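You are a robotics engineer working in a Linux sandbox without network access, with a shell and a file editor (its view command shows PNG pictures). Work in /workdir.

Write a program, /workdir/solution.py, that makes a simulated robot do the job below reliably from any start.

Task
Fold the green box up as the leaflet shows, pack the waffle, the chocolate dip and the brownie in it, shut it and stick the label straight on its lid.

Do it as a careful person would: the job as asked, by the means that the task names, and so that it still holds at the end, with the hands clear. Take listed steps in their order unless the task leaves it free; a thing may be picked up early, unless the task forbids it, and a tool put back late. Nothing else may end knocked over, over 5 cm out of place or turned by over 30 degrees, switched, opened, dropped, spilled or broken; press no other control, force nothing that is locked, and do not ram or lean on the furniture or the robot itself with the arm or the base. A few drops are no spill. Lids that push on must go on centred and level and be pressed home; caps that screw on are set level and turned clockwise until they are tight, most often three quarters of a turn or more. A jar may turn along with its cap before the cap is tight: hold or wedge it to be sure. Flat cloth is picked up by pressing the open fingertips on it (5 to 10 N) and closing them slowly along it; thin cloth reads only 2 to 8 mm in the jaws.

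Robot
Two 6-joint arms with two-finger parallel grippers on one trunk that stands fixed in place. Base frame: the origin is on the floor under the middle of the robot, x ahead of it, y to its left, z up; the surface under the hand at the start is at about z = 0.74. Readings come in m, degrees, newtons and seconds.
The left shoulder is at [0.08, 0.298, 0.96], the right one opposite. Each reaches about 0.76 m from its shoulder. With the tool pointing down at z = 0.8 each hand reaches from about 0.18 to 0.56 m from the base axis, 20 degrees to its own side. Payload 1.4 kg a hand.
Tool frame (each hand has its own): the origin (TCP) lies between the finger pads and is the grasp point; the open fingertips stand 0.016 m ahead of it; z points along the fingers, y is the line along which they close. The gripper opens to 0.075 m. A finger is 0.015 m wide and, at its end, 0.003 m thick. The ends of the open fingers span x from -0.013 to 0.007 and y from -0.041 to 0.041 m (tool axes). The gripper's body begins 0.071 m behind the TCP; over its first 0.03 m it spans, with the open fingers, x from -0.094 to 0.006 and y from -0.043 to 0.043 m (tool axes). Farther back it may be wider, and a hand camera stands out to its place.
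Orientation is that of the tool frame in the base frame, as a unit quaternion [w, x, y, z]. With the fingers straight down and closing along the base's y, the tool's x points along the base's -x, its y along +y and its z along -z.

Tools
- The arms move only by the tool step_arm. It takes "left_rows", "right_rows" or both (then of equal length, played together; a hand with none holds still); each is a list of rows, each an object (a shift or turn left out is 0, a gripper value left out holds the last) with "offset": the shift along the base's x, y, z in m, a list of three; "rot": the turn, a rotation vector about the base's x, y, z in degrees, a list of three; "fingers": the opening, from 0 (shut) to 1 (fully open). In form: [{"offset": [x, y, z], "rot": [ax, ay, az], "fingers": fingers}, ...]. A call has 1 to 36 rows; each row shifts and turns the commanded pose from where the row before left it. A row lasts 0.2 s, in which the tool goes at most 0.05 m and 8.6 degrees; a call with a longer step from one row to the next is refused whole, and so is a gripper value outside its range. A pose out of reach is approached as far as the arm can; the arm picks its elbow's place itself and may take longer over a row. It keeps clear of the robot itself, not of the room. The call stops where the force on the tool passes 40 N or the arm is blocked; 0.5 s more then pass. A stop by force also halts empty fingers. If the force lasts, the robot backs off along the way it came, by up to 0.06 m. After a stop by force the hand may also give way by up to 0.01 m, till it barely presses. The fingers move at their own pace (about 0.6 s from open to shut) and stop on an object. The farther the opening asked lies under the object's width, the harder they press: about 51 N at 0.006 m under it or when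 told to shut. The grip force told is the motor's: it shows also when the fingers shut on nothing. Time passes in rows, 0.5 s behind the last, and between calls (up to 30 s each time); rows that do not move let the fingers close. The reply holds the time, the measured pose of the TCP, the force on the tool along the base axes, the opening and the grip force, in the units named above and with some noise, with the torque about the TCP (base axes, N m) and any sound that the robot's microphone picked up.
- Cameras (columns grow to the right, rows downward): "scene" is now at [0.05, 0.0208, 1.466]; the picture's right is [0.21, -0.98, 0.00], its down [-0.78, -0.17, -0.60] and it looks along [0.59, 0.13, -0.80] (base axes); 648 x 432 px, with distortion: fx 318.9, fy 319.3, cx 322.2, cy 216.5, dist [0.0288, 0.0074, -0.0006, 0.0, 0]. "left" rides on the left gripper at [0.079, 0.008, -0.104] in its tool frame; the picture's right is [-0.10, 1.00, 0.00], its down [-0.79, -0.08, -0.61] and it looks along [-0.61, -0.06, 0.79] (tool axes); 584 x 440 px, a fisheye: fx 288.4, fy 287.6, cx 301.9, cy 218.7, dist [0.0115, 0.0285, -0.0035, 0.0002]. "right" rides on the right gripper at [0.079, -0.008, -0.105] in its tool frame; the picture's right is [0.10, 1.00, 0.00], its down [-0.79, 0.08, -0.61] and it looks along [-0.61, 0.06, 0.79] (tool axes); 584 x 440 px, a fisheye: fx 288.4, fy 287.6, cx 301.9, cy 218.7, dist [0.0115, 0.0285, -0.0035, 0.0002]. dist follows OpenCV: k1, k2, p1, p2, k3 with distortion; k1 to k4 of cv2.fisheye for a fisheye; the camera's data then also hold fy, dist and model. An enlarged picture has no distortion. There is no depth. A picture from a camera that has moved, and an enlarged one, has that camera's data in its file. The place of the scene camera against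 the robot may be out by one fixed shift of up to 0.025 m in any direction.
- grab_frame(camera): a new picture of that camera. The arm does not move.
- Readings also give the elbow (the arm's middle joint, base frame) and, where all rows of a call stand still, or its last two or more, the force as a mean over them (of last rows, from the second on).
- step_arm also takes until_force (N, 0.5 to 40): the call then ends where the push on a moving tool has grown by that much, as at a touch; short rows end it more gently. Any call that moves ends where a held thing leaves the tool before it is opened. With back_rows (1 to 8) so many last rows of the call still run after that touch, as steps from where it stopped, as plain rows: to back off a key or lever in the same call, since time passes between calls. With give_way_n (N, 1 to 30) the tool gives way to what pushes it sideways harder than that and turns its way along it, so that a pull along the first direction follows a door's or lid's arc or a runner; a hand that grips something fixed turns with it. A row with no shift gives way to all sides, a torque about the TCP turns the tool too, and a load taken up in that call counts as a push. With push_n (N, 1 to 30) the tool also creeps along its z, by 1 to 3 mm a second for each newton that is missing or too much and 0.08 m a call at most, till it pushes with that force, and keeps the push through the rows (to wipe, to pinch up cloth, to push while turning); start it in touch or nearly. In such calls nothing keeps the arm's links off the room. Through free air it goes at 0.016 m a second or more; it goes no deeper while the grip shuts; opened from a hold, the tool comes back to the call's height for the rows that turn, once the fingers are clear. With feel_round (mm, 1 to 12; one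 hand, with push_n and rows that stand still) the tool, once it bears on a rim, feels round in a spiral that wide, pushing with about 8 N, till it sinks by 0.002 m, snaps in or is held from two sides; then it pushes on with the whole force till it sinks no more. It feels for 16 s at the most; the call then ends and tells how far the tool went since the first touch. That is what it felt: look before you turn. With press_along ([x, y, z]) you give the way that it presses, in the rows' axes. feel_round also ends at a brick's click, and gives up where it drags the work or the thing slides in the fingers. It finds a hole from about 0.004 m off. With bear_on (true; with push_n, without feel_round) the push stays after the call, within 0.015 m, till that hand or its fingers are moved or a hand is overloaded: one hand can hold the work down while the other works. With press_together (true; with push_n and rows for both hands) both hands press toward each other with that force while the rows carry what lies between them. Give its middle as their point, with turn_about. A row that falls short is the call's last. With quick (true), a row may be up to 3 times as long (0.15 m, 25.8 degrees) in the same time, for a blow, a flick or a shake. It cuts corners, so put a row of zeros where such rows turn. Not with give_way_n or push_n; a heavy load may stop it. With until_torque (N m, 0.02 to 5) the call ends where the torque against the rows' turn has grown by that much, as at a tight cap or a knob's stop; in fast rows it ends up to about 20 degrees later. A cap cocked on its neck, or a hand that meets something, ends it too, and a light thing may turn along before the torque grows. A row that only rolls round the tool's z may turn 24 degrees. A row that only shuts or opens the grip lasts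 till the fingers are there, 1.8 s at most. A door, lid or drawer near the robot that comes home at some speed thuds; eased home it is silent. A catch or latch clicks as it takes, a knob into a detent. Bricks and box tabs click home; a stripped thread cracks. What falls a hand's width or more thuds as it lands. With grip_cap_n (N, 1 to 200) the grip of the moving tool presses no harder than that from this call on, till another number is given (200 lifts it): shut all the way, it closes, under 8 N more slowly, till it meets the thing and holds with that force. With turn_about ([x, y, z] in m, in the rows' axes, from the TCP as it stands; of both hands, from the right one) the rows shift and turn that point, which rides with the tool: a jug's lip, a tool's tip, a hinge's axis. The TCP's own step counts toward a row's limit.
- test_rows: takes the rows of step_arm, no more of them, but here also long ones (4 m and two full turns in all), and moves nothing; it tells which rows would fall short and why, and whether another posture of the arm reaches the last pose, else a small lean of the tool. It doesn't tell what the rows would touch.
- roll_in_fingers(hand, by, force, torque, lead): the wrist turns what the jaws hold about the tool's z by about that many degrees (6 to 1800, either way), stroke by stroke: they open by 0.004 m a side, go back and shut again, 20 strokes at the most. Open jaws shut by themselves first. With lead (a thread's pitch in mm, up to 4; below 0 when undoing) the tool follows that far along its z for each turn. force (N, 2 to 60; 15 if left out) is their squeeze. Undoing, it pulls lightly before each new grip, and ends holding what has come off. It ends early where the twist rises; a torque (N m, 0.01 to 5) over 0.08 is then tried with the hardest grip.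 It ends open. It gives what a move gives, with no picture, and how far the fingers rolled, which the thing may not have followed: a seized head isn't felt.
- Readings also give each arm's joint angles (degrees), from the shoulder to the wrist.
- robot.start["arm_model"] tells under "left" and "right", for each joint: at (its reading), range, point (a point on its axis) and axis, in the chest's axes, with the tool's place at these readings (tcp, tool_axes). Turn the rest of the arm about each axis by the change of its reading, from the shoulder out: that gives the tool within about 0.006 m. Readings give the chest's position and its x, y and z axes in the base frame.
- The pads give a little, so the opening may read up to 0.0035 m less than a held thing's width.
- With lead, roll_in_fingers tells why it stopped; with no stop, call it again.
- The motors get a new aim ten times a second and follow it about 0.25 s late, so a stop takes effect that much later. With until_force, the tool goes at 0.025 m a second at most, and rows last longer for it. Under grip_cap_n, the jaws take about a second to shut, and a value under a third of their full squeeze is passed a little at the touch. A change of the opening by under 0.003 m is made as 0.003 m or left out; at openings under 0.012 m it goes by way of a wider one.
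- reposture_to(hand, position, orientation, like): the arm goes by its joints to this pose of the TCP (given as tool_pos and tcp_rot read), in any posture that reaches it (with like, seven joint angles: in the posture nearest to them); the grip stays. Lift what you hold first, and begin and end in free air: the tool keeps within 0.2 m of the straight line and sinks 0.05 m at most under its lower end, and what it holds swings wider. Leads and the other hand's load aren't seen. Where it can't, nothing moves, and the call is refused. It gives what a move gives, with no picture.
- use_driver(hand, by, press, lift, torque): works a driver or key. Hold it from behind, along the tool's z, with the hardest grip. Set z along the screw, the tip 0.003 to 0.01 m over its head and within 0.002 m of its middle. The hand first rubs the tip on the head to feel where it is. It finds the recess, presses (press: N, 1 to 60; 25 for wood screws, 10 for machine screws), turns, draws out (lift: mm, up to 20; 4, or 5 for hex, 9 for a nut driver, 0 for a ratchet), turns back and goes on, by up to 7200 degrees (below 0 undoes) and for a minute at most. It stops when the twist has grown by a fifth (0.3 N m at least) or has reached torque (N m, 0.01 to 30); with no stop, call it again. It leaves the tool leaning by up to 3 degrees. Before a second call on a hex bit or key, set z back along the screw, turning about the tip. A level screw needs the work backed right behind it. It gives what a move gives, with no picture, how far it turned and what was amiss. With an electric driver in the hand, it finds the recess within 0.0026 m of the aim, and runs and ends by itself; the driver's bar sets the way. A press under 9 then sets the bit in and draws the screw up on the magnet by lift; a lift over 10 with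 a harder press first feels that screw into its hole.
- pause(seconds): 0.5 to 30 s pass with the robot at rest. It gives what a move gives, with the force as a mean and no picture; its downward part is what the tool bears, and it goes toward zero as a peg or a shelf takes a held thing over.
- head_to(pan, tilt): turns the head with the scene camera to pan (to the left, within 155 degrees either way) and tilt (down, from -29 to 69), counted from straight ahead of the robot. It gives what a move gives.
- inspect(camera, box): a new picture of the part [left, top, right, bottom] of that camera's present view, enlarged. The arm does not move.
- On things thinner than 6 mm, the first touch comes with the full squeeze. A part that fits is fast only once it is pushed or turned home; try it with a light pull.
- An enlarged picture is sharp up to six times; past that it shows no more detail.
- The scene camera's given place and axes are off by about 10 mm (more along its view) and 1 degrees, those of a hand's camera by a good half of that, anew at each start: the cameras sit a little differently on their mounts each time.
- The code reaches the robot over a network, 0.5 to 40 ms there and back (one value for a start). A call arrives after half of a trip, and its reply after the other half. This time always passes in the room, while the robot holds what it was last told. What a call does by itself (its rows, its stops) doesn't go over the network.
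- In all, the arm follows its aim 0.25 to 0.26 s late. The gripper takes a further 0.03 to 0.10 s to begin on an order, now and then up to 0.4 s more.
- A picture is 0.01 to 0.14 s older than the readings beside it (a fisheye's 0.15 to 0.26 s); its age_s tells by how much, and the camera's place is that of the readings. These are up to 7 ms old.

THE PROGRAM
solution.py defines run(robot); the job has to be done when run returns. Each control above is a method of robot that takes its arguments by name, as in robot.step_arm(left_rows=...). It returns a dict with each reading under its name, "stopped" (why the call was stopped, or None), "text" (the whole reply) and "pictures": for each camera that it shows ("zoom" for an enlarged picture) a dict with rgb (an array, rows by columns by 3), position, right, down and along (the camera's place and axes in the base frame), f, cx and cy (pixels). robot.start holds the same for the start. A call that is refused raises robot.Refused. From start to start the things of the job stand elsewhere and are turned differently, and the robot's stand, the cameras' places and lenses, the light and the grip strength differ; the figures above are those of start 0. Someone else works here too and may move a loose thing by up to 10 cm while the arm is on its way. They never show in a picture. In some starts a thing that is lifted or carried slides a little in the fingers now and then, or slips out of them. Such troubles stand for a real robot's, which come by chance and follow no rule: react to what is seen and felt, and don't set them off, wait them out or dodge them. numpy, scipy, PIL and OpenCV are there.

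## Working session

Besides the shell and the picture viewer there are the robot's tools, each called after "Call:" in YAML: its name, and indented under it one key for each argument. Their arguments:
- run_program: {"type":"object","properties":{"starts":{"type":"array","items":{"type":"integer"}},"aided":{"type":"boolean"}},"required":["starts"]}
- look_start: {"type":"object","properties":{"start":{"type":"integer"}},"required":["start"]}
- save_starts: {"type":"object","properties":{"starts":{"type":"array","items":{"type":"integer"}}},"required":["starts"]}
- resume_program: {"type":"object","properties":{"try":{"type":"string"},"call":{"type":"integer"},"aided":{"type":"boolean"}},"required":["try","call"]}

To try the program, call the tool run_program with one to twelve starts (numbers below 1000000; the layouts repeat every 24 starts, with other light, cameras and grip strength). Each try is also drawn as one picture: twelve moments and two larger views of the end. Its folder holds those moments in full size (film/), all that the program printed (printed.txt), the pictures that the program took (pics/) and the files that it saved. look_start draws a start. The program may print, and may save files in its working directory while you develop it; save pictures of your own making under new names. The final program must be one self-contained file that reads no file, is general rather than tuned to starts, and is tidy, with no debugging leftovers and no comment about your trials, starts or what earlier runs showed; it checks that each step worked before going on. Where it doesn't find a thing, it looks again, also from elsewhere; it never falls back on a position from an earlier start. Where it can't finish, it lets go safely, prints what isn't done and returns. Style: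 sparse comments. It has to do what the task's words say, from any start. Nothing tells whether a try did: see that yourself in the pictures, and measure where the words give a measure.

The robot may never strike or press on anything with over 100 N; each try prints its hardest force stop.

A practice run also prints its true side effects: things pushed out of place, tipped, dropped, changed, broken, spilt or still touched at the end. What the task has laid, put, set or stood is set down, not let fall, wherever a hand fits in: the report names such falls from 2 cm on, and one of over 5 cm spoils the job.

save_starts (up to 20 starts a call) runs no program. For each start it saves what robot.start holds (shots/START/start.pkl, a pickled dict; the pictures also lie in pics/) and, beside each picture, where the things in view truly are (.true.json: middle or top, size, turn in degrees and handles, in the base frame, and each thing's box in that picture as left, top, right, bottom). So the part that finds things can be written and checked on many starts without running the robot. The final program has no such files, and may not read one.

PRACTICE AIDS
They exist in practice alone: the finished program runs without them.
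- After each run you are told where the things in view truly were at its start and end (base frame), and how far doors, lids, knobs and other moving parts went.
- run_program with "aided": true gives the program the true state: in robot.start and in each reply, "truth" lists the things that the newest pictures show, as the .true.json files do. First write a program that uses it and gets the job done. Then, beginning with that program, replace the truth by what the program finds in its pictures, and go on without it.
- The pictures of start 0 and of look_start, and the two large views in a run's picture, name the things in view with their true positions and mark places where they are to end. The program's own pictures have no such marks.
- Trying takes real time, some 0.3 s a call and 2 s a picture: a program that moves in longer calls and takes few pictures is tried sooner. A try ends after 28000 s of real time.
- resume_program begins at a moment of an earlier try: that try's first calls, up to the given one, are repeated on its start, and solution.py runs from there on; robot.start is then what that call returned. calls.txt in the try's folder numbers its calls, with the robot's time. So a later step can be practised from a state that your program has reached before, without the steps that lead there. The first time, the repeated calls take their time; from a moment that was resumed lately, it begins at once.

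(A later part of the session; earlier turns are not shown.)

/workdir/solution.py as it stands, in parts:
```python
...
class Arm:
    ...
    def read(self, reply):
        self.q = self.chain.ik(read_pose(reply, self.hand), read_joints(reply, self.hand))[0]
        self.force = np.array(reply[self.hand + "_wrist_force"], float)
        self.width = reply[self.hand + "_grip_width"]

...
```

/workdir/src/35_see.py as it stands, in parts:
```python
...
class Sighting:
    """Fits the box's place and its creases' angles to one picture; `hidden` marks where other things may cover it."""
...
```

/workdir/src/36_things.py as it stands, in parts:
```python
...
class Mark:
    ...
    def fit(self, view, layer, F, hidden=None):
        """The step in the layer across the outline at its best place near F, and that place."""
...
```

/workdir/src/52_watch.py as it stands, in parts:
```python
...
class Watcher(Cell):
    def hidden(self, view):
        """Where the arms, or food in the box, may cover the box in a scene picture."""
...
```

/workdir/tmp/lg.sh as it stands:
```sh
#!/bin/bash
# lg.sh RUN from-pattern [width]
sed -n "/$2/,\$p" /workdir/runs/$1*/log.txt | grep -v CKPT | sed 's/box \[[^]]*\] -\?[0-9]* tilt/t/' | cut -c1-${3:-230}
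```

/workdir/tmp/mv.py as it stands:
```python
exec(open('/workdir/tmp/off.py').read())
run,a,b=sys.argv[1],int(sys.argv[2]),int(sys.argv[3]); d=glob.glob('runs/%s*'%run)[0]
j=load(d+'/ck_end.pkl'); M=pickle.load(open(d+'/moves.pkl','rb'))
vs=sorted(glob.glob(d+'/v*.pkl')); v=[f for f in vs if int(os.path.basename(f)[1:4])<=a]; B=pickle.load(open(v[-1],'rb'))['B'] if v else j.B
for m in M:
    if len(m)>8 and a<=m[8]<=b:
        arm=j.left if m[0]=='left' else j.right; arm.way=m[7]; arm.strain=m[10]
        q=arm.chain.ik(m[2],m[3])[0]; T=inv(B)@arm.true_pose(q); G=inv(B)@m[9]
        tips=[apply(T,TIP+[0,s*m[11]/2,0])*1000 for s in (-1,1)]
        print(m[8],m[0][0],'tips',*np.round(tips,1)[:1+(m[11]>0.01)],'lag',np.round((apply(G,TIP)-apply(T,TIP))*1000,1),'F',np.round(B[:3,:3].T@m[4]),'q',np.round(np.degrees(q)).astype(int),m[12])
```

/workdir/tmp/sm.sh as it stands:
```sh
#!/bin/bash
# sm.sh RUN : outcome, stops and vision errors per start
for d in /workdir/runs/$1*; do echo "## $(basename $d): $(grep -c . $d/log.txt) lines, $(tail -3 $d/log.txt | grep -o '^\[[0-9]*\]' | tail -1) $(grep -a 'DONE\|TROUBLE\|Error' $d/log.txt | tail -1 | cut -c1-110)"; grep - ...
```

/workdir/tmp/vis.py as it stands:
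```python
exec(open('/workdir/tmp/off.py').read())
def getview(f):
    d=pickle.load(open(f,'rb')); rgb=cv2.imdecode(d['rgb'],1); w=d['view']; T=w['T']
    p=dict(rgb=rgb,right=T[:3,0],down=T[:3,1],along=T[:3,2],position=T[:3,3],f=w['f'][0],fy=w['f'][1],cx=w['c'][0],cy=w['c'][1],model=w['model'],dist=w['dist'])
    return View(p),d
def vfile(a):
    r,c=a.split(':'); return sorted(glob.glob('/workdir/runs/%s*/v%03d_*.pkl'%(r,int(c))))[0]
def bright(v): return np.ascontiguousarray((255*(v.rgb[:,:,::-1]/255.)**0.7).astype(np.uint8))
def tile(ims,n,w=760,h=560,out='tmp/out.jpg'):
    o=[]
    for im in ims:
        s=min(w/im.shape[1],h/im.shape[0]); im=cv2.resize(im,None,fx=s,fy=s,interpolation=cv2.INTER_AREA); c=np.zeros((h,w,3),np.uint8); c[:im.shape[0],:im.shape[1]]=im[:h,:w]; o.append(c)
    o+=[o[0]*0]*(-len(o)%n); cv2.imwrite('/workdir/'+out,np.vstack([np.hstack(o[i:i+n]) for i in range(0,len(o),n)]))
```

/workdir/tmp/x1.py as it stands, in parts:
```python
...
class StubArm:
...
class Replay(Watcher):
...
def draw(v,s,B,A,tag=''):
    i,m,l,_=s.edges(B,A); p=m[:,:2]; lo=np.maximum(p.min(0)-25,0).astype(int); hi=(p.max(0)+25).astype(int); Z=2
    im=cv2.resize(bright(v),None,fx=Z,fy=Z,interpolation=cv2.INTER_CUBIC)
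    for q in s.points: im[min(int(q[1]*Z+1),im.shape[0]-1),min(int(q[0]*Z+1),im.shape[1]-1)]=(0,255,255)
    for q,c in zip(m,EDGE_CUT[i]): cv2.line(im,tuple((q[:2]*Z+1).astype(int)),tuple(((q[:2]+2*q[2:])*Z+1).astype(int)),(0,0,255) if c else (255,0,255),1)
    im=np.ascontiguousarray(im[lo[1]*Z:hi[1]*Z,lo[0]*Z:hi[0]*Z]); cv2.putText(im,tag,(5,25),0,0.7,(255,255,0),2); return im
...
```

Call:
run_program:
  starts: [40,62]
  aided: true

```text
start 40: the program ran to its end; ended at 703 s after 407 calls; force stops 0; side effects: waffle box left back ear is still touched; waffle box lid is still touched; picture: runs/083_start40/film.png
truly, at the start (base frame, m): green box middle [0.481, 0.034, 0.741], turned -150.0 degrees; waffle middle [0.568, 0.347, 0.749], turned -28.0 degrees; green box inside top [0.483, 0.03, 0.743], turned -150.0 degrees; chocolate dip middle [0.375, 0.432, 0.748], turned 8.0 degrees; brownie middle [0.316, 0.316, 0.748], turned 173.0 degrees; label middle [0.313, -0.264, 0.815], turned -103.0 degrees; green box right inner wall middle [0.299, -0.073, 0.741], turned to 0.0 degrees (shut 90.0, open 0.0); green box right wall top middle [0.33, -0.055, 0.741], turned to 0.0 degrees (shut 90.0, open 0.0); green box right outer wall middle [0.363, -0.036, 0.741], turned to 0.0 degrees (shut 90.0, open 0.0); green box right front ear middle [0.324, 0.05, 0.741], turned to -0.0 degrees (shut 90.0, open 0.0); green box right back ear middle [0.419, -0.112, 0.741], turned to 0.0 degrees (shut 90.0, open 0.0); green box front wall middle [0.433, 0.116, 0.741], turned to 0.0 degrees (shut 90.0, open 0.0); label feeder middle [0.35, -0.273, 0.777], turned -103.0 degrees; green box right lid wing middle [0.476, -0.19, 0.741], turned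 to 0.0 degrees (shut 90.0, open 0.0); green box left front ear middle [0.543, 0.18, 0.741], turned to -0.0 degrees (shut 90.0, open 0.0); green box back wall middle [0.53, -0.049, 0.741], turned to -0.0 degrees (shut 90.0, open 0.0)
truly, at the end (base frame, m): green box middle [0.397, 0.076, 0.742], turned -108.0 degrees; waffle middle [0.559, 0.365, 0.749], turned -30.0 degrees; green box inside top [0.401, 0.075, 0.743], turned -108.0 degrees; chocolate dip middle [0.375, 0.432, 0.748], turned 8.0 degrees; brownie middle [0.316, 0.316, 0.748], turned 173.0 degrees; label middle [0.313, -0.264, 0.815], turned -103.0 degrees; green box left back ear middle [0.459, 0.149, 0.774], turned to 115.3 degrees (shut 90.0, open 0.0); green box left front ear middle [0.394, 0.184, 0.776], turned to 88.2 degrees (shut 90.0, open 0.0); green box left outer wall middle [0.439, 0.202, 0.76], turned to 33.2 degrees (shut 90.0, open 0.0); green box left wall top middle [0.448, 0.23, 0.782], turned to 29.5 degrees (shut 90.0, open 0.0); green box back wall middle [0.454, 0.057, 0.776], turned to 91.4 degrees (shut 90.0, open 0.0); green box front wall middle [0.336, 0.097, 0.775], turned to 85.3 degrees (shut 90.0, open 0.0); green box left inner wall middle [0.453, 0.244, 0.816], turned to 4.8 degrees (shut 90.0, open 0.0); green box left lid wing middle [0.492, 0.168, 0.87], turned to 0.0 degrees (shut 90.0, open 0.0); green box lid middle [0.455, 0.057, 0.869], turned to -2.8 degrees (shut 90.0, open 0.0); green box right back ear middle [0.396, -0.029, 0.774], turned to 89.3 degrees (shut 90.0, open 0.0)
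truly, parts that move: green box right inner wall turns from 90 (shut) to 0 (open) degrees: 0 at the start, 0 to 94.5 on the way, 54.2 at the end; green box right wall top turns from 90 (shut) to 0 (open) degrees: 0 at the start, -0.2 to 90.2 on the way, 51.6 at the end; green box right outer wall turns from 90 (shut) to 0 (open) degrees: 0 at the start, -0.1 to 90.9 on the way, 56.8 at the end; green box right front ear turns from 90 (shut) to 0 (open) degrees: -0 at the start, -78.9 to 172 on the way, 86.5 at the end; green box right back ear turns from 90 (shut) to 0 (open) degrees: 0 at the start, 0 to 172 on the way, 89.3 at the end; green box front wall turns from 90 (shut) to 0 (open) degrees: 0 at the start, -0.1 to 162 on the way, 85.3 at the end; green box right lid wing turns from 90 (shut) to 0 (open) degrees: 0 at the start, -6.9 to 0.8 on the way, -1.4 at the end; green box left front ear turns from 90 (shut) to 0 (open) degrees: -0 at the start, -78.9 to 172 on the way, 88.2 at the end

start 62: the program ran to its end; ended at 1720 s after 963 calls; force stops 2, the hardest at 40 N; side effects: box waffle broken; picture: runs/083_start62/film.png
truly, at the start (base frame, m): green box middle [0.504, -0.05, 0.741], turned 31.0 degrees; waffle middle [0.531, 0.29, 0.749], turned 174.0 degrees; green box inside top [0.502, -0.047, 0.743], turned 31.0 degrees; chocolate dip middle [0.48, 0.394, 0.748], turned -39.0 degrees; brownie middle [0.372, 0.419, 0.748], turned 159.0 degrees; label middle [0.413, -0.37, 0.815], turned -90.0 degrees; label feeder middle [0.451, -0.37, 0.777], turned -90.0 degrees; green box left front ear middle [0.443, -0.197, 0.741], turned to -0.0 degrees (shut 90.0, open 0.0); green box left inner wall middle [0.323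, -0.159, 0.741], turned to 0.0 degrees (shut 90.0, open 0.0); green box left wall top middle [0.354, -0.14, 0.741], turned to 0.0 degrees (shut 90.0, open 0.0); green box left outer wall middle [0.386, -0.121, 0.741], turned to 0.0 degrees (shut 90.0, open 0.0); green box tuck flap middle [0.36, 0.19, 0.741], turned to -0.0 degrees (shut 90.0, open 0.0); green box front wall middle [0.553, -0.132, 0.741], turned to 0.0 degrees (shut 90.0, open 0.0)
truly, at the end (base frame, m): brownie middle [0.401, 0.074, 0.751], turned 90.0 degrees; label middle [0.425, 0.019, 0.809], turned -92.0 degrees; label feeder middle [0.451, -0.37, 0.777], turned -90.0 degrees; green box left wall top middle [0.411, 0.139, 0.81], turned to 87.7 degrees (shut 90.0, open 0.0); green box left outer wall middle [0.411, 0.143, 0.776], turned to 89.6 degrees (shut 90.0, open 0.0); green box left inner wall middle [0.411, 0.136, 0.776], turned to 91.7 degrees (shut 90.0, open 0.0); green box left lid wing middle [0.412, 0.131, 0.782], turned to 89.1 degrees (shut 90.0, open 0.0)
truly, parts that move: green box left front ear turns from 90 (shut) to 0 (open) degrees: -0 at the start, -78.9 to 172 on the way, 89.5 at the end; green box left inner wall turns from 90 (shut) to 0 (open) degrees: 0 at the start, -0.7 to 111.8 on the way, 91.7 at the end; green box left wall top turns from 90 (shut) to 0 (open) degrees: 0 at the start, -0.4 to 99.2 on the way, 87.7 at the end; green box left outer wall turns from 90 (shut) to 0 (open) degrees: 0 at the start, -0.6 to 90.5 on the way, 89.6 at the end; green box tuck flap turns from 90 (shut) to 0 (open) degrees: -0 at the start, -0 to 140.6 on the way, 88.5 at the end; green box front wall turns from 90 (shut) to 0 (open) degrees: 0 at the start, -0.1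 to 162.1 on the way, 89.3 at the end; green box left back ear turns from 90 (shut) to 0 (open) degrees: 0 at the start, 0 to 172 on the way, 89.5 at the end; green box back wall turns from 90 (shut) to 0 (open) degrees: -0 at the start, -0 to 92.3 on the way, 91.1 at the end
```

```bash
cd /workdir; tmp/lg.sh 083_start40 "== fold_left" 190 | grep -v "TEXT\| route " | cut -c1-190
```

```text
[129] == fold_left
[134] look  [424, 75] -91   1677/66 
[144] flat t 0 | beL=172 l tip [-21.3  84.    5.9] err [-0.3 -0.  -2.4] F [ 0. -1.  8.] w75
[147] look bearL [424, 74] -91  beL=97/95  1652/38 
[158] look fearL [424, 74] -91  feL=15 beL=97  1602/54 
[167] look front,fearL,fearR [424, 73] -91  F=24/24 feL=28 beL=96  1468/139 
[171] look fearL [424, 73] -91  F=16 feL=11 beL=96  1531/89 
[183] flat t 0 | F=162 feL=-79 beL=95 tL=1 feR=-79 beR=1 l tip [-41.5 -13.   14.6] err [ 0.5 -5.  -1.8] F [ 2. -8. 29.] w0
[187] look front,fearL,fearR [425, 74] -92  F=94/93 feL=-42 beL=97 feR=-43/-43  1503/62 
[193] flat t 0 | F=82 feL=172 beL=95 tL=1 feR=-42 beR=1 l tip [-69.  -56.5   9.9] err [-4.   1.1 -1.1] F [-0.  6.  1.] w0
[196] look fearL [425, 73] -91  F=83 feL=93/92 beL=96 feR=-44  1510/52 
[206] up t 0 | F=82 feL=91 beL=95 oL=15 tL=28 feR=-42 beR=1 l tip [-52.    0.3 118.8] err [-4.4  0.3 -2.3] F [-1. -2. -0.] w75
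[209] look outerL topL [426, 71] -91  F=83 feL=93 beL=96 oL=17 tL=28 feR=-44  1543/24 
[215] up t 0 | F=82 feL=91 oL=72 tL=43 iL=8 feR=-42 beR=1 l tip [-53.5  -1.4 118.6] err [-5.9 -1.4 -2.5] F [-3. -4. -1.] w75
[218] look outerL topL [426, 71] -91  F=83 feL=92 beL=96 oL=36/35 tL=32 feR=-45  1522/18 
[221] == fold_right
[227] look  [427, 70] -91  F=83 feL=91 beL=96 oL=34 tL=32 feR=-46/-42  1307/32 
[237] flat t 0 | F=82 feL=91 beL=95 oL=34 tL=30 beR=172 wR=1 r tip [25.2 84.6  8.3] err [4.2 0.6 0. ] F [ 0. -0.  7.] w75
[240] look bearR [427, 70] -91  F=83 feL=91 beL=96 oL=31/34 tL=32 feR=-45/-42 beR=107/95!  1203/95 
[246] flat t 0 | F=66 feL=91 beL=95 oL=34 tL=30 feR=172 beR=95 r tip [ 69.6 -59.1  10. ] err [ 4.6 -1.5 -1. ] F [-1.  7.  0.] w0
[249] look fearR [427, 70] -91  F=76 feL=91 beL=96 oL=30/34 tL=32 feR=88/90 beR=107/95!  1145/153 
[259] up t 0 | F=75 feL=91 beL=95 oL=34 tL=30 iL=5 feR=90 beR=95 oR=6 r tip [ 48.4   2.  123. ] err [0.8 2.  1.8] F [ 4. -3. -1.] w75
[262] look outerR topR [427, 70] -91  F=76 feL=92 beL=96 oL=30/34 tL=32 feR=87/90 beR=107/95! oR=8/6 tR=24  1164/143 
[269] up t 0 | F=75 feL=91 beL=95 oL=34 feR=90 beR=95 oR=68 tR=45 iR=10 r tip [ 54.5   2.3 121.1] err [ 6.9  2.3 -0. ] F [ 4. -3. -1.] w75
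[272] look outerR topR [427, 70] -91  F=76 feL=92 beL=96 oL=30/34 tL=32 feR=87/90 beR=109/95! oR=34/32 tR=29  1123/148 
[280] righted t 0 | F=85 feL=91 beL=95 oL=34 feR=90 beR=95 oR=32 tR=27 iR=4 r tip [ 63.6 -71.6  45.4] err [ 1.6 -0.8 -1.6] F [-0. -0. -1.] w0
[283] look front,fearL,fearR [427, 72] -91  F=86/85 feL=93/91 beL=96 oL=29/34 tL=32 feR=94/90 beR=109/95! oR=35 tR=27  1098/141 
[283] == lock_sides
[292] look  [427, 71] -91  F=86 feL=92 beL=96 oL=35 tL=32 feR=95/90 beR=109/95! oR=34 tR=27  1206/36 
[305] wall 8 0.65 t 0 | F=85 B=8 feL=91 beL=94 oL=34 tL=30 iL=5 feR=90 oR=32 l tip [-98.7  97.3  39.5] err [-1.1 -3.6 -2.6] F [ 1.  8. -2.] w2
[306] wall 30 0.65 t 0 | F=85 B=29 feL=91 beL=95 oL=34 tL=30 iL=5 feR=90 beR=95 l tip [-97.8  77.4  52.6] err [-0.2 -4.8 -1.2] F [1. 5. 2.] w2
[307] wall 46 0.65 t 0 | F=85 B=42 feL=91 beL=95 oL=34 tL=30 iL=5 feR=90 beR=95 l tip [-95.5  63.3  54.2] err [ 1.9 -2.  -1.3] F [ 0. 11. 10.] w3
[308] wall 60 0.63 t 0 | F=85 B=62 feL=91 beL=101 oL=34 tL=30 iL=5 feR=90 beR=95 l tip [-90.4  38.9  47.2] err [  3.2 -12.1  -5.7] F [ 1.  3. 19.] w3
[309] wall 75 0.53 t 0 | F=85 B=71 feL=91 beL=108 oL=34 tL=30 iL=5 feR=90 beR=95 l tip [-86.   31.7  42.1] err [ 3.5 -5.7 -4.3] F [ 0. -1. 18.] w3
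[310] wall 88 0.47 t 0 | F=85 B=80 feL=91 beL=109 oL=34 tL=30 iL=5 feR=90 beR=95 l tip [-86.5  22.5  35.6] err [ 1.2 -4.5 -2.7] F [ 2.  1. 13.] w3
[311] wall 96 0.45 t 0 | F=85 B=88 feL=91 beL=109 oL=34 tL=30 iL=5 feR=90 beR=95 l tip [-86.4  16.7  29.6] err [ 1.1 -4.7 -2.6] F [ 2. -3. 13.] w3
[317] look back [427, 72] -91  F=87 B=91/92 feL=95/91 beL=96/108! oL=39/34 tL=32 feR=94 beR=108/95! oR=34 tR=28  1167/159 
[319] look back [429, 73] -92  F=87 B=89/90 feL=94/91 beL=96/110! oL=38/34 tL=32 feR=94 beR=107/95! oR=33 tR=28  1245/194 
[321] look back [430, 73] -93  F=87 B=88/89 feL=94/91 beL=96/112! oL=38/34 tL=32 feR=94 beR=105/95! oR=33 tR=28  1223/200 
[325] roll t 0 | feL=91 beL=104 oL=34 tL=30 iL=5 beR=95 oR=71 tR=38 iR=6 wR=1 r tip [133.4  19.   98.4] err [-1.4  1.   1.9] F [ 3. -3.  1.] w62
[326] roll t 0 | feL=91 beL=104 oL=34 tL=30 feR=90 beR=95 oR=87 tR=47 iR=10 wR=1 r tip [90.6 15.4 76.3] err [-4.9 -2.6 -0.2] F [-0. -0.  3.] w62
[327] roll t 0 | feL=91 beL=105 oL=34 tL=30 feR=97 beR=109 oR=91 tR=45 iR=9 wR=1 r tip [86.5 13.3 74. ] err [-0.5 -4.7  4. ] F [12. -5.  8.] w48
[328] roll t 0 | feL=91 beL=106 oL=34 tL=30 feR=98 beR=111 oR=91 tR=60 iR=11 wR=-2 r tip [86.3 14.4 67.9] err [-3.9 -3.6  6. ] F [ 9. -3.  9.] w37
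[329] roll t 0 | feL=91 beL=106 oL=34 tL=30 iL=5 feR=92 beR=96 oR=90 tR=85 iR=51 r tip [82.7 13.9 39.7] err [-4.1 -4.1 -5.2] F [ 6. -1.  5.] w35
[330] roll t 0 | feL=91 beL=105 oL=34 tL=30 iL=5 feR=92 beR=95 oR=90 tR=88 iR=49 r tip [75.4 14.3 24.3] err [-13.2  -3.7   3.9] F [ 6. -4.  2.] w50
[333] shut t 0 | feL=91 beL=105 oL=34 tL=30 iL=5 feR=90 beR=91 oR=90 tR=88 iR=76 r tip [88.2 12.8 21.3] err [-0.5 -5.2  1. ] F [ 3. -3.  8.] w22
[336] down 0 t 0 | feL=91 beL=105 oL=34 tL=30 iL=5 feR=89 beR=90 oR=89 tR=83 iR=84 r tip [92.1 13.6 24.6] err [-7.9 -4.4  2.6] F [ 1. -1. 15.] w19
[338] leaned 0 t 0 | feL=91 beL=105 oL=34 tL=30 iL=5 feR=89 beR=90 oR=89 tR=83 iR=85 r tip [93.5 14.2 22.3] err [ -6.5 -15.8   5.3] F [-3.  1. -3.] w19
[339] palm 0 t 0 | feL=91 beL=104 oL=34 tL=30 iL=5 feR=89 beR=90 oR=89 tR=83 iR=85 r tip [93.  23.4 16. ] err [-7.  -6.6  6. ] F [ 1. -4. 15.] w22
[340] palm 0 t 0 | feL=91 beL=104 oL=34 tL=30 iL=5 feR=89 beR=90 oR=89 tR=83 iR=85 r tip [93.1 23.4 15.7] err [-6.9 -6.6  5.7] F [ 1. -2. 24.] w21
[341] palm 0 t 0 | feL=91 beL=104 oL=34 tL=30 iL=5 feR=89 beR=90 oR=89 tR=83 iR=85 r tip [95.8 20.8 10.5] err [-4.2 -9.2  0.5] F [ 2. -2. 28.] w21
[342] palm 0 t 0 | feL=91 beL=104 oL=34 tL=30 iL=5 feR=89 beR=90 oR=89 tR=83 iR=85 r tip [95.7 21.3 11.1] err [-4.3 -8.7  1.1] F [ 3. -4. 33.] w21
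[349] look outerR topR innerR [422, 65] -96 ERR[2, 2, 0] F=86 B=89 feL=95/88 beL=96/104 oL=28/34 tL=32 feR=104 beR=108/89! oR=52 tR=32 iR=78  953/84 
[351] roll t 0 | feL=88 beL=110 oL=34 tL=30 feR=90 beR=90 oR=90 tR=51 iR=50 wR=-2 r tip [77.4  7.6 81.7] err [ -6.6 -10.4   5.2] F [ 8. -3.  3.] w71
[352] roll t 0 | feL=88 beL=113 oL=34 tL=30 feR=95 beR=100 oR=91 tR=51 iR=50 wR=-7 r tip [76.1  6.9 76. ] err [-10.9 -11.1   6. ] F [ 8. -2.  7.] w48
[353] roll t 0 | feL=88 beL=114 oL=34 tL=30 feR=90 beR=95 oR=84 tR=53 iR=50 wR=-6 r tip [80.3 -4.6 57.8] err [ -9.9 -22.6  -4.1] F [2. 0. 2.] w36
[353] trying the side doesn't roll in
[358] look outerR topR innerR [413, 86] -103  F=87 B=89 feL=92/88 beL=96/115! oL=33 tL=32 feR=104 beR=108/91! oR=53 tR=45 iR=60  988/70 
[360] roll t 0 | B=90 feL=88 beL=119 oL=34 feR=91 beR=92 oR=90 tR=51 iR=50 wR=-2 r tip [81.2 10.  80.4] err [-2.8 -8.   3.9] F [11. -4.  3.] w70
[361] roll t 0 | B=90 feL=88 beL=121 oL=34 feR=99 beR=109 oR=91 tR=51 iR=50 wR=-7 r tip [82.2  8.4 73.9] err [-4.8 -9.6  3.9] F [13. -2.  9.] w48
[362] roll t 0 | B=90 feL=88 beL=122 oL=34 feR=91 beR=95 oR=89 tR=62 iR=54 wR=-6 r tip [83.1 -5.  51.9] err [ -7.1 -23.  -10. ] F [3. 1. 1.] w36
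[362] trying the side doesn't roll in
[367] look outerR topR innerR [408, 97] -110 ERR[4, 1, 0] F=84 B=89 feL=92/88 beL=96/122! oL=36 tL=32 feR=102 beR=108/89! oR=53 tR=43 iR=70  899/79 
[369] roll t 0 | B=90 feL=88 beL=124 oL=34 feR=93 beR=96 oR=90 tR=51 iR=50 wR=-1 r tip [81.9 11.5 81.4] err [-2.1 -6.5  5. ] F [12. -2.  5.] w71
[370] roll t 0 | B=90 feL=88 beL=125 oL=34 feR=99 beR=110 oR=91 tR=51 iR=50 wR=-4 r tip [85.2  9.5 71.5] err [-1.8 -8.5  1.5] F [12. -1.  8.] w48
[371] roll t 0 | B=90 feL=88 beL=126 oL=34 feR=92 beR=96 oR=90 tR=62 iR=53 wR=-2 r tip [85.9 -1.  51.9] err [ -4.2 -19.  -10. ] F [2. 1. 0.] w36
[372] roll t 0 | B=90 feL=88 beL=125 oL=34 tL=30 feR=92 beR=95 oR=90 tR=73 iR=62 r tip [81.2 -2.7 39.1] err [ -5.6 -20.7  -5.8] F [ 9. -4.  6.] w36
[374] roll t 0 | B=91 feL=88 beL=125 oL=34 tL=30 feR=91 beR=95 oR=90 tR=72 iR=64 r tip [73.   2.  23.2] err [-15.6 -16.    2.9] F [ 7. -2.  3.] w49
[380] shut t 0 | B=91 feL=88 beL=125 oL=34 tL=30 feR=90 beR=90 oR=90 tR=80 iR=88 r tip [86.7  3.6 22.3] err [ -1.9 -14.4   2. ] F [ 3. -2.  4.] w18
[383] down 0 t 0 | B=91 feL=88 beL=123 oL=34 tL=30 feR=89 beR=90 oR=89 tR=74 iR=94 r tip [93.8  8.  25.3] err [ -6.2 -10.    3.3] F [-1.  0. 13.] w20
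[385] leaned 0 t 0 | B=91 feL=88 beL=121 oL=34 tL=30 feR=89 beR=90 oR=89 tR=79 iR=87 r tip [96.7 14.9 26.8] err [ -3.3 -15.1   9.8] F [-1. -1. -3.] w21
[386] palm 0 t 0 | B=91 feL=88 beL=121 oL=34 tL=30 feR=89 beR=90 oR=89 tR=86 iR=80 r tip [95.  19.6 21.4] err [ -5.  -10.4  11.4] F [ 4. -3. 16.] w22
[387] palm 0 t 0 | B=91 feL=88 beL=121 oL=34 tL=30 feR=89 beR=90 oR=89 tR=86 iR=80 r tip [94.4 21.4 14.5] err [-5.6 -8.6  4.5] F [ 3. -1. 17.] w25
[388] palm 0 t 0 | B=91 feL=88 beL=121 oL=34 tL=30 feR=89 beR=90 oR=89 tR=86 iR=80 r tip [94.5 21.3 14.9] err [-5.5 -8.7  4.9] F [ 3. -2. 24.] w25
[389] palm 0 t 0 | B=91 feL=88 beL=121 oL=34 tL=30 feR=89 beR=90 oR=89 tR=86 iR=80 r tip [98.1 20.2 10. ] err [-1.9 -9.8  0. ] F [ 3. -3. 28.] w25
[406] look outerR topR innerR [402, 79] -108  F=86 B=90 feL=97/88 beL=96/115! oL=38/33 tL=32 feR=116 beR=110/89! oR=52 tR=70 iR=41  839/58 
[406] TROUBLE the right side is not locked ['                     ~~~~~~~~~~~~~~~^^', '    self.lock_side(R)', '  File "solution.py", line 2414, in lock_side']
[407] end t 0 | F=85 B=91 lid=-3 feL=88 beL=115 oL=33 tL=30 iL=5 beR=89 
[407] things w[559, 365, 749],-30,t0 c[375, 432, 748],8,t0 b[316, 316, 748],173,t0 l[313, -264, 815],-103,t0
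```

```bash
cd /workdir && for r in 083_start40 083_start62 081_start62; do echo $r; ls -l --time-style=+%H:%M:%S runs/$r/ck_* | awk '{print $6,$7}' | sort | sed 's/runs.*ck_//' | tr '\n' ' '; echo; done; nproc; tmp/sm.sh 083_start62 170 40
```

```text
083_start40
05:18:35 get_bearings.pkl 05:18:37 survey.pkl 05:18:41 choose_place.pkl 05:21:39 arrange.pkl 05:24:06 wall20.pkl 05:27:09 fold_left.pkl 05:30:45 fold_right.pkl 05:32:59 free.pkl 05:39:14 end.pkl 
083_start62
05:18:33 get_bearings.pkl 05:18:35 survey.pkl 05:18:39 choose_place.pkl 05:22:03 arrange.pkl 05:24:58 wall20.pkl 05:34:07 fold_left.pkl 05:37:57 fold_right.pkl 05:47:20 free.pkl 05:49:13 right.pkl 05:53:49 sides.pkl 05:54:19 turn_for_packing.pkl 05:57:43 food.pkl 06:03:03 fold_wings.pkl 06:04:48 clasped.pkl 06:05:59 shut_lid.pkl 06:08:45 end.pkl 06:08:45 label.pkl 
081_start62
03:29:45 calibrate.pkl 03:29:47 survey.pkl 03:29:59 choose_place.pkl 03:32:48 arrange.pkl 03:35:46 wall20.pkl 03:38:09 fold_left.pkl 03:41:30 fold_right.pkl 03:43:05 free.pkl 03:44:56 right.pkl 03:46:49 sides.pkl 03:47:19 turn_for_packing.pkl 03:50:27 food.pkl 03:55:49 fold_wings.pkl 03:57:53 clasped.pkl 03:58:46 shut_lid.pkl 04:01:24 label.pkl 04:01:25 end.pkl 
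2
## 083_start62: 267 lines, [963] [962] DONE
[155] look bearL [423, 49] -89  beL=105/96!  1630/85 
[197] STOPPED row 4 (right hand): the force on the tool passed its limit at 40 N (the readings are from after the stop); the commanded pose is now the measured one
[198] trying row 4 (right hand): the force on the tool passed its limit at 40 N (the readings are from after the stop); the commanded pose is now the measured one
[203] look front,fearL,fearR [477, 44] -93 ERR[1, 2, 0] F=63/61 feL=12/10 beL=108/96!  1035/206 
[237] STOPPED row 4 (right hand): the force on the tool passed its limit at 40 N (the readings are from after the stop); the commanded pose is now the measured one
[238] trying row 4 (right hand): the force on the tool passed its limit at 40 N (the readings are from after the stop); the commanded pose is now the measured one
[402] look bearR [429, 42] -91  F=84 tuck=91 feL=91 beL=96 wL=-5 oL=35 tL=28 feR=-47/-42 beR=115/95!  1165/197 
[412] look fearR [429, 42] -91  F=77 tuck=91 feL=91 beL=96 wL=-5 oL=35 tL=29/26 feR=99/92 beR=114/95!  1183/196 
[427] look outerR topR [429, 43] -91  F=78 tuck=91 feL=93 beL=96 wL=-5 oL=35 tL=30/26 feR=97/92 beR=114/95! oR=4/0 tR=16  1225/162 
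[439] look outerR topR [429, 43] -91  F=77 tuck=90 feL=92 beL=96 wL=-5 oL=35 tL=33/26 feR=98/92 beR=107/95! oR=36/33 tR=27  1181/179 
[450] look front,fearL,fearR [429, 44] -91  F=87/85 tuck=90 feL=94/93 beL=96 wL=-5 oL=37 tL=33/26 feR=96/92 beR=106/95! oR=36 tR=27  1121/199 
[461] look  [429, 44] -91  F=87 tuck=90 feL=94 beL=97 wL=-5 oL=37 tL=29/26 feR=95 beR=106/95! oR=36 tR=27  1204/101 
[486] look back [433, 44] -88  F=84 B=68/92! lid=6/-1 tuck=102 feL=95 beL=97/107! wL=26/0! oL=36 tL=29/26 feR=93 beR=109/95! wR=66 oR=34 tR=28  1015/423 
[489] look back [431, 44] -88  F=85 B=67/92! lid=6/-1 tuck=103 feL=96/93 beL=97/107! wL=56/0! oL=36 tL=29/26 feR=88 beR=108/95! wR=72 oR=34 tR=27  812/562 BAD
[491] look back [431, 44] -87  F=85 B=65/92! lid=9/-1! tuck=103 feL=97/93 beL=97/107! wL=57/0! oL=36 tL=29/26 feR=71 beR=111/95! wR=67 oR=34 tR=27  829/548 BAD
[494] look back [431, 44] -87  F=85 B=68/92! lid=5/-1 tuck=104 feL=95 beL=97/107! wL=69/0! oL=36 tL=29/26 feR=71 beR=109/95! wR=66 oR=34 tR=27  844/518 
[497] look back [429, 44] -87  F=85 B=69/92! lid=4/-1 tuck=102 feL=97/93 beL=97/106 wL=69/0! oL=36 tL=29/26 feR=70 beR=111/95! wR=72 oR=34 tR=27  827/517 
[500] look back [427, 45] -87  F=85 B=68/92! lid=6/-1 tuck=100 feL=101/93 beL=97/105 wL=68/0! oL=36 tL=29/26 feR=70 beR=111/95! wR=63 oR=34 tR=27  808/545 BAD
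[502] look back [428, 45] -87  F=84 B=72/92! tuck=102 feL=97/93 beL=97/105 wL=70/0! oL=36 tL=29/26 feR=70 beR=114/95! wR=75 oR=34 tR=28  857/489 
[505] look back [425, 45] -86  F=85 B=71/92! lid=3/-1 tuck=100 feL=97/92 beL=97/105 wL=64/0! oL=36 tL=29/26 feR=69 beR=109/95! wR=63 oR=35 tR=27  821/532 BAD
[507] look back [426, 45] -86  F=84 B=74/92! lid=-2 tuck=102 feL=97/92 beL=97/105 wL=69/0! oL=36 tL=29/26 feR=69 beR=111/95! wR=63 oR=33 tR=29  836/506 
[510] look back [425, 45] -86  F=84 B=71/92! lid=4/-1 tuck=99 feL=99/92 beL=97/106 wL=59/0! oL=36 tL=29/26 feR=67 beR=114/95! wR=67 oR=34 tR=28  834/524 
[513] look back [424, 45] -86  F=84 B=73/92! tuck=100 feL=99/92 beL=97/107! wL=64/0! oL=36 tL=29/26 feR=69 beR=113/95! wR=77 oR=35 tR=27  836/495 
[520] look back,bearL [406, 46] -84  F=85 B=45 tuck=8 feL=95/74! beL=106/96! wL=23 oL=35 tL=27 feR=76 beR=114 oR=34 tR=25  1612/249 
[527] look  [405, 46] -84  F=85 B=44 tuck=18 feL=94/74! beL=107/96! wL=20 oL=36 tL=25 feR=82/73 beR=114/95! oR=34 tR=25  1061/128 
[547] look back [406, 48] -82 ERR[1, 3, 1] F=85 B=93/92 lid=-4 tuck=5 feL=96/74! beL=107 wL=20/0! oL=36 tL=25 feR=79 beR=106/95! oR=33 tR=24  1033/178 
[549] look back [405, 48] -82 ERR[1, 4, 1] F=85 B=88/89 lid=-2 tuck=4 feL=79/74 beL=107 wL=20/0! oL=36/33 tL=26 feR=85 beR=105/95! oR=34 tR=22  1220/257 
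[575] look outerL topL [404, 47] -86 ERR[6, -2, -2] F=90/87 B=87 feL=76 beL=105/96! oL=32 tL=23  1005/367 
[585] trying the side wall is not between the jaws
[595] STOPPED row 4 (left hand): the held thing left the tool; the commanded pose is now the measured one
[596] trying the side doesn't roll in
[601] look outerL topL innerL [400, 43] -82 ERR[4, -2, -1] F=90 B=87 tuck=3 feL=81 beL=80 oL=87 tL=87 iL=94/108!  936/69 
[612] STOPPED row 4 (left hand): the held thing left the tool; the commanded pose is now the measured one
```

```bash
cd /workdir && awk -F'[][]' '$2>=156 && $2<=395' runs/083_start62/log.txt | grep -v "CKPT\|dragged" | sed 's/box \[[^]]*\] -\?[0-9]* tilt/t/; s/the force on the tool.*/40N/' | cut -c1-170
```

```text
[166] look fearL [423, 47] -88  feL=10 beL=104/96  1579/112 
[177] look fearL [424, 44] -87  feL=15 beL=104/96  1522/118 
[186] look front,fearL,fearR [424, 44] -87  F=25/24 feL=28 beL=104/96 feR=2/0  1439/158 
[190] look fearL [424, 44] -87  F=17 feL=9 beL=104/96 feR=2  1451/166 
[197] STOPPED stopped in row 4 (right hand): 40N
[198] trying stopped in row 4 (right hand): 40N
[203] look front,fearL,fearR [477, 44] -93 ERR[1, 2, 0] F=63/61 feL=12/10 beL=108/96!  1035/206 
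[222] look  [428, 42] -91  F=63 tuck=-5 feL=12 beL=107  1829/168 
[231] look  [428, 42] -91  F=63 tuck=-5 feL=12 beL=104/96  1485/146 
[237] STOPPED stopped in row 4 (right hand): 40N
[238] trying stopped in row 4 (right hand): 40N
[243] look front,fearL,fearR [446, 42] -95  F=66/64 tuck=92 feL=12/10 beL=97 wL=-5  1431/182 
[261] look  [427, 47] -91  F=67 tuck=91 feL=12 beL=96 wL=-5  1888/160 
[268] look  [427, 48] -91  F=67/63 tuck=91 feL=13 beL=96 wL=-5  1491/146 
[279] flat t 0 | F=162 feL=-79 beL=96 tL=1 feR=-79 beR=1 l tip [-40.   -4.4  17.2] err [2.  3.6 0.8] F [ 0. -8. 27.] w0
[283] look front,fearL,fearR [428, 48] -91  F=96/94 tuck=91 feL=-39 beL=97 wL=-5 feR=-47/-43  1490/119 
[289] flat t 0 | F=82 feL=172 beL=96 tL=1 feR=-42 beR=1 l tip [-69.8 -52.7  15.8] err [-4.8  4.9  4.8] F [-1.  7.  0.] w0
[292] look fearL [428, 48] -91  F=84 tuck=91 feL=93/93 beL=97 wL=-5 feR=-46/-42  1489/127 
[304] up t 0 | F=82 feL=93 beL=96 oL=1 feR=-42 beR=1 l tip [-49.4  -2.1 124.4] err [-1.8 -2.1  3.3] F [-2. -3. -0.] w75
[307] look outerL topL [428, 48] -91  F=84 tuck=91 feL=92 beL=96 wL=-5 feR=-47/-42  1493/120 
[319] up t 0 | F=82 feL=93 beL=96 oL=1 feR=-42 beR=1 l tip [-48.9  -2.7 125. ] err [-1.3 -2.7  3.9] F [-2. -5. -1.] w75
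[322] look outerL topL [428, 48] -91  F=84 tuck=91 feL=92 beL=97 wL=-5 feR=-47/-42  1477/136 
[333] up t 0 | F=82 feL=93 beL=95 feR=-42 beR=1 l tip [-49.2  -3.8 123. ] err [-1.6 -3.8  1.8] F [-2. -5. -1.] w75
[336] look outerL topL [428, 45] -91  F=84 tuck=91 feL=93 beL=97 wL=-5 tL=4 feR=-46/-42  1487/121 
[348] up t 0 | F=82 feL=93 beL=95 feR=-42 beR=1 l tip [-49.   -3.  123.7] err [-1.4 -3.   2.6] F [-2. -6. -0.] w75
[351] look outerL topL [428, 44] -91  F=85 tuck=91 feL=92 beL=96 wL=-5 tL=7 feR=-47/-42  1492/124 
[363] up t 0 | F=82 feL=93 beL=95 oL=21 tL=24 feR=-42 beR=1 l tip [-50.1  -2.9 124.5] err [-2.5 -2.9  3.4] F [-2. -5. -1.] w75
[366] look outerL topL [429, 43] -91  F=84 tuck=91 feL=93 beL=96 wL=-5 oL=21/21 tL=25 feR=-46/-42  1501/121 
[374] up t 0 | F=82 feL=93 oL=76 tL=37 iL=8 feR=-42 beR=1 l tip [-52.4  -3.4 122.7] err [-4.8 -3.4  1.6] F [-4. -5. -1.] w75
[377] look outerL topL [428, 43] -91  F=84 tuck=91 feL=92 beL=96 wL=-5 oL=37/37 tL=28 feR=-46/-42  1478/126 
[380] == fold_right
[387] look  [428, 42] -91  F=84 tuck=91 feL=91 beL=96 wL=-5 oL=36 tL=28 feR=-47/-42  1302/134 
```

```bash
cd /workdir && cat > tmp/d1.py <<'E'
# draw recorded closed-loop looks: d1.py N RUN:call ...
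NOMAIN=1
exec(open('/workdir/tmp/x1.py').read())
ims=[]
for a in sys.argv[2:]:
    v,d=getview(vfile(a)); j=Replay(); j.B,j.angles=d['before']; j.locked=d['locked']; j.arms=[StubArm(*x) for x in d['arms']]
    s=Sighting(v,j.hidden(v)); B,A=d['after']
    if os.environ.get('REDO'):
        t=time.time(); B,A,th,mi=s.fit(j.B,j.angles,d['groups'],j.locked); print(a,'%.1fs'%(time.time()-t),{n:round(w) for n,w in A.items() if abs(w)>2},round(th),round(mi))
    ims.append(draw(v,s,B,A,a))
tile(ims,int(sys.argv[1]),900,680)
E
OMP_NUM_THREADS=1 python3 tmp/d1.py 2 083_start62:203 083_start62:243 083_start62:461 083_start62:486; python3 tmp/mv.py 083_start62 191 198 | cut -c1-170
```

```text
191 l tips [ -47.2 -147.7    2.3] lag [5.2 3.3 3.7] F [-1.  0.  1.] q [ 53  23 137   6 100 -35] 
192 l tips [ -42.7 -144.3    4.5] lag [ 0.7 -0.1  1.5] F [-0.  1. -2.] q [ 53  23 137   5 100 -34] 
193 l tips [ -41.5 -128.3    4. ] lag [-0.6  4.9  2. ] F [-0. -3.  3.] q [ 53  25 137   2 103 -36] 
194 l tips [ -41.8 -115.9   26.7] lag [-0.3 10.   4.3] F [ 0. -4. -3.] q [ 50  21 134   9 101 -38] F=40
195 l tips [-42.  -81.1  50.6] lag [-0.1 -3.4 -1.7] F [-0. -4. -4.] q [ 46  19 130  11 102 -42] F=78
196 l tips [-40.9 -52.6  57. ] lag [-1.2 -4.4 -3.3] F [-2. -7.  1.] q [ 43  22 125  13 101 -45] F=104 tL=0
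197 l tips [-37.9 -31.6  50.5] lag [-4.2  0.9 -6.3] F [2. 1. 1.] q [ 41  25 121  12 100 -48] F=118 feL=2 beR=1
198 r tips [29.2 20.9 -3.2] lag [-2.9 -3.1  3.2] F [ 1.  1. 17.] q [30 59 74 31 65 31] F=70 feL=10
```

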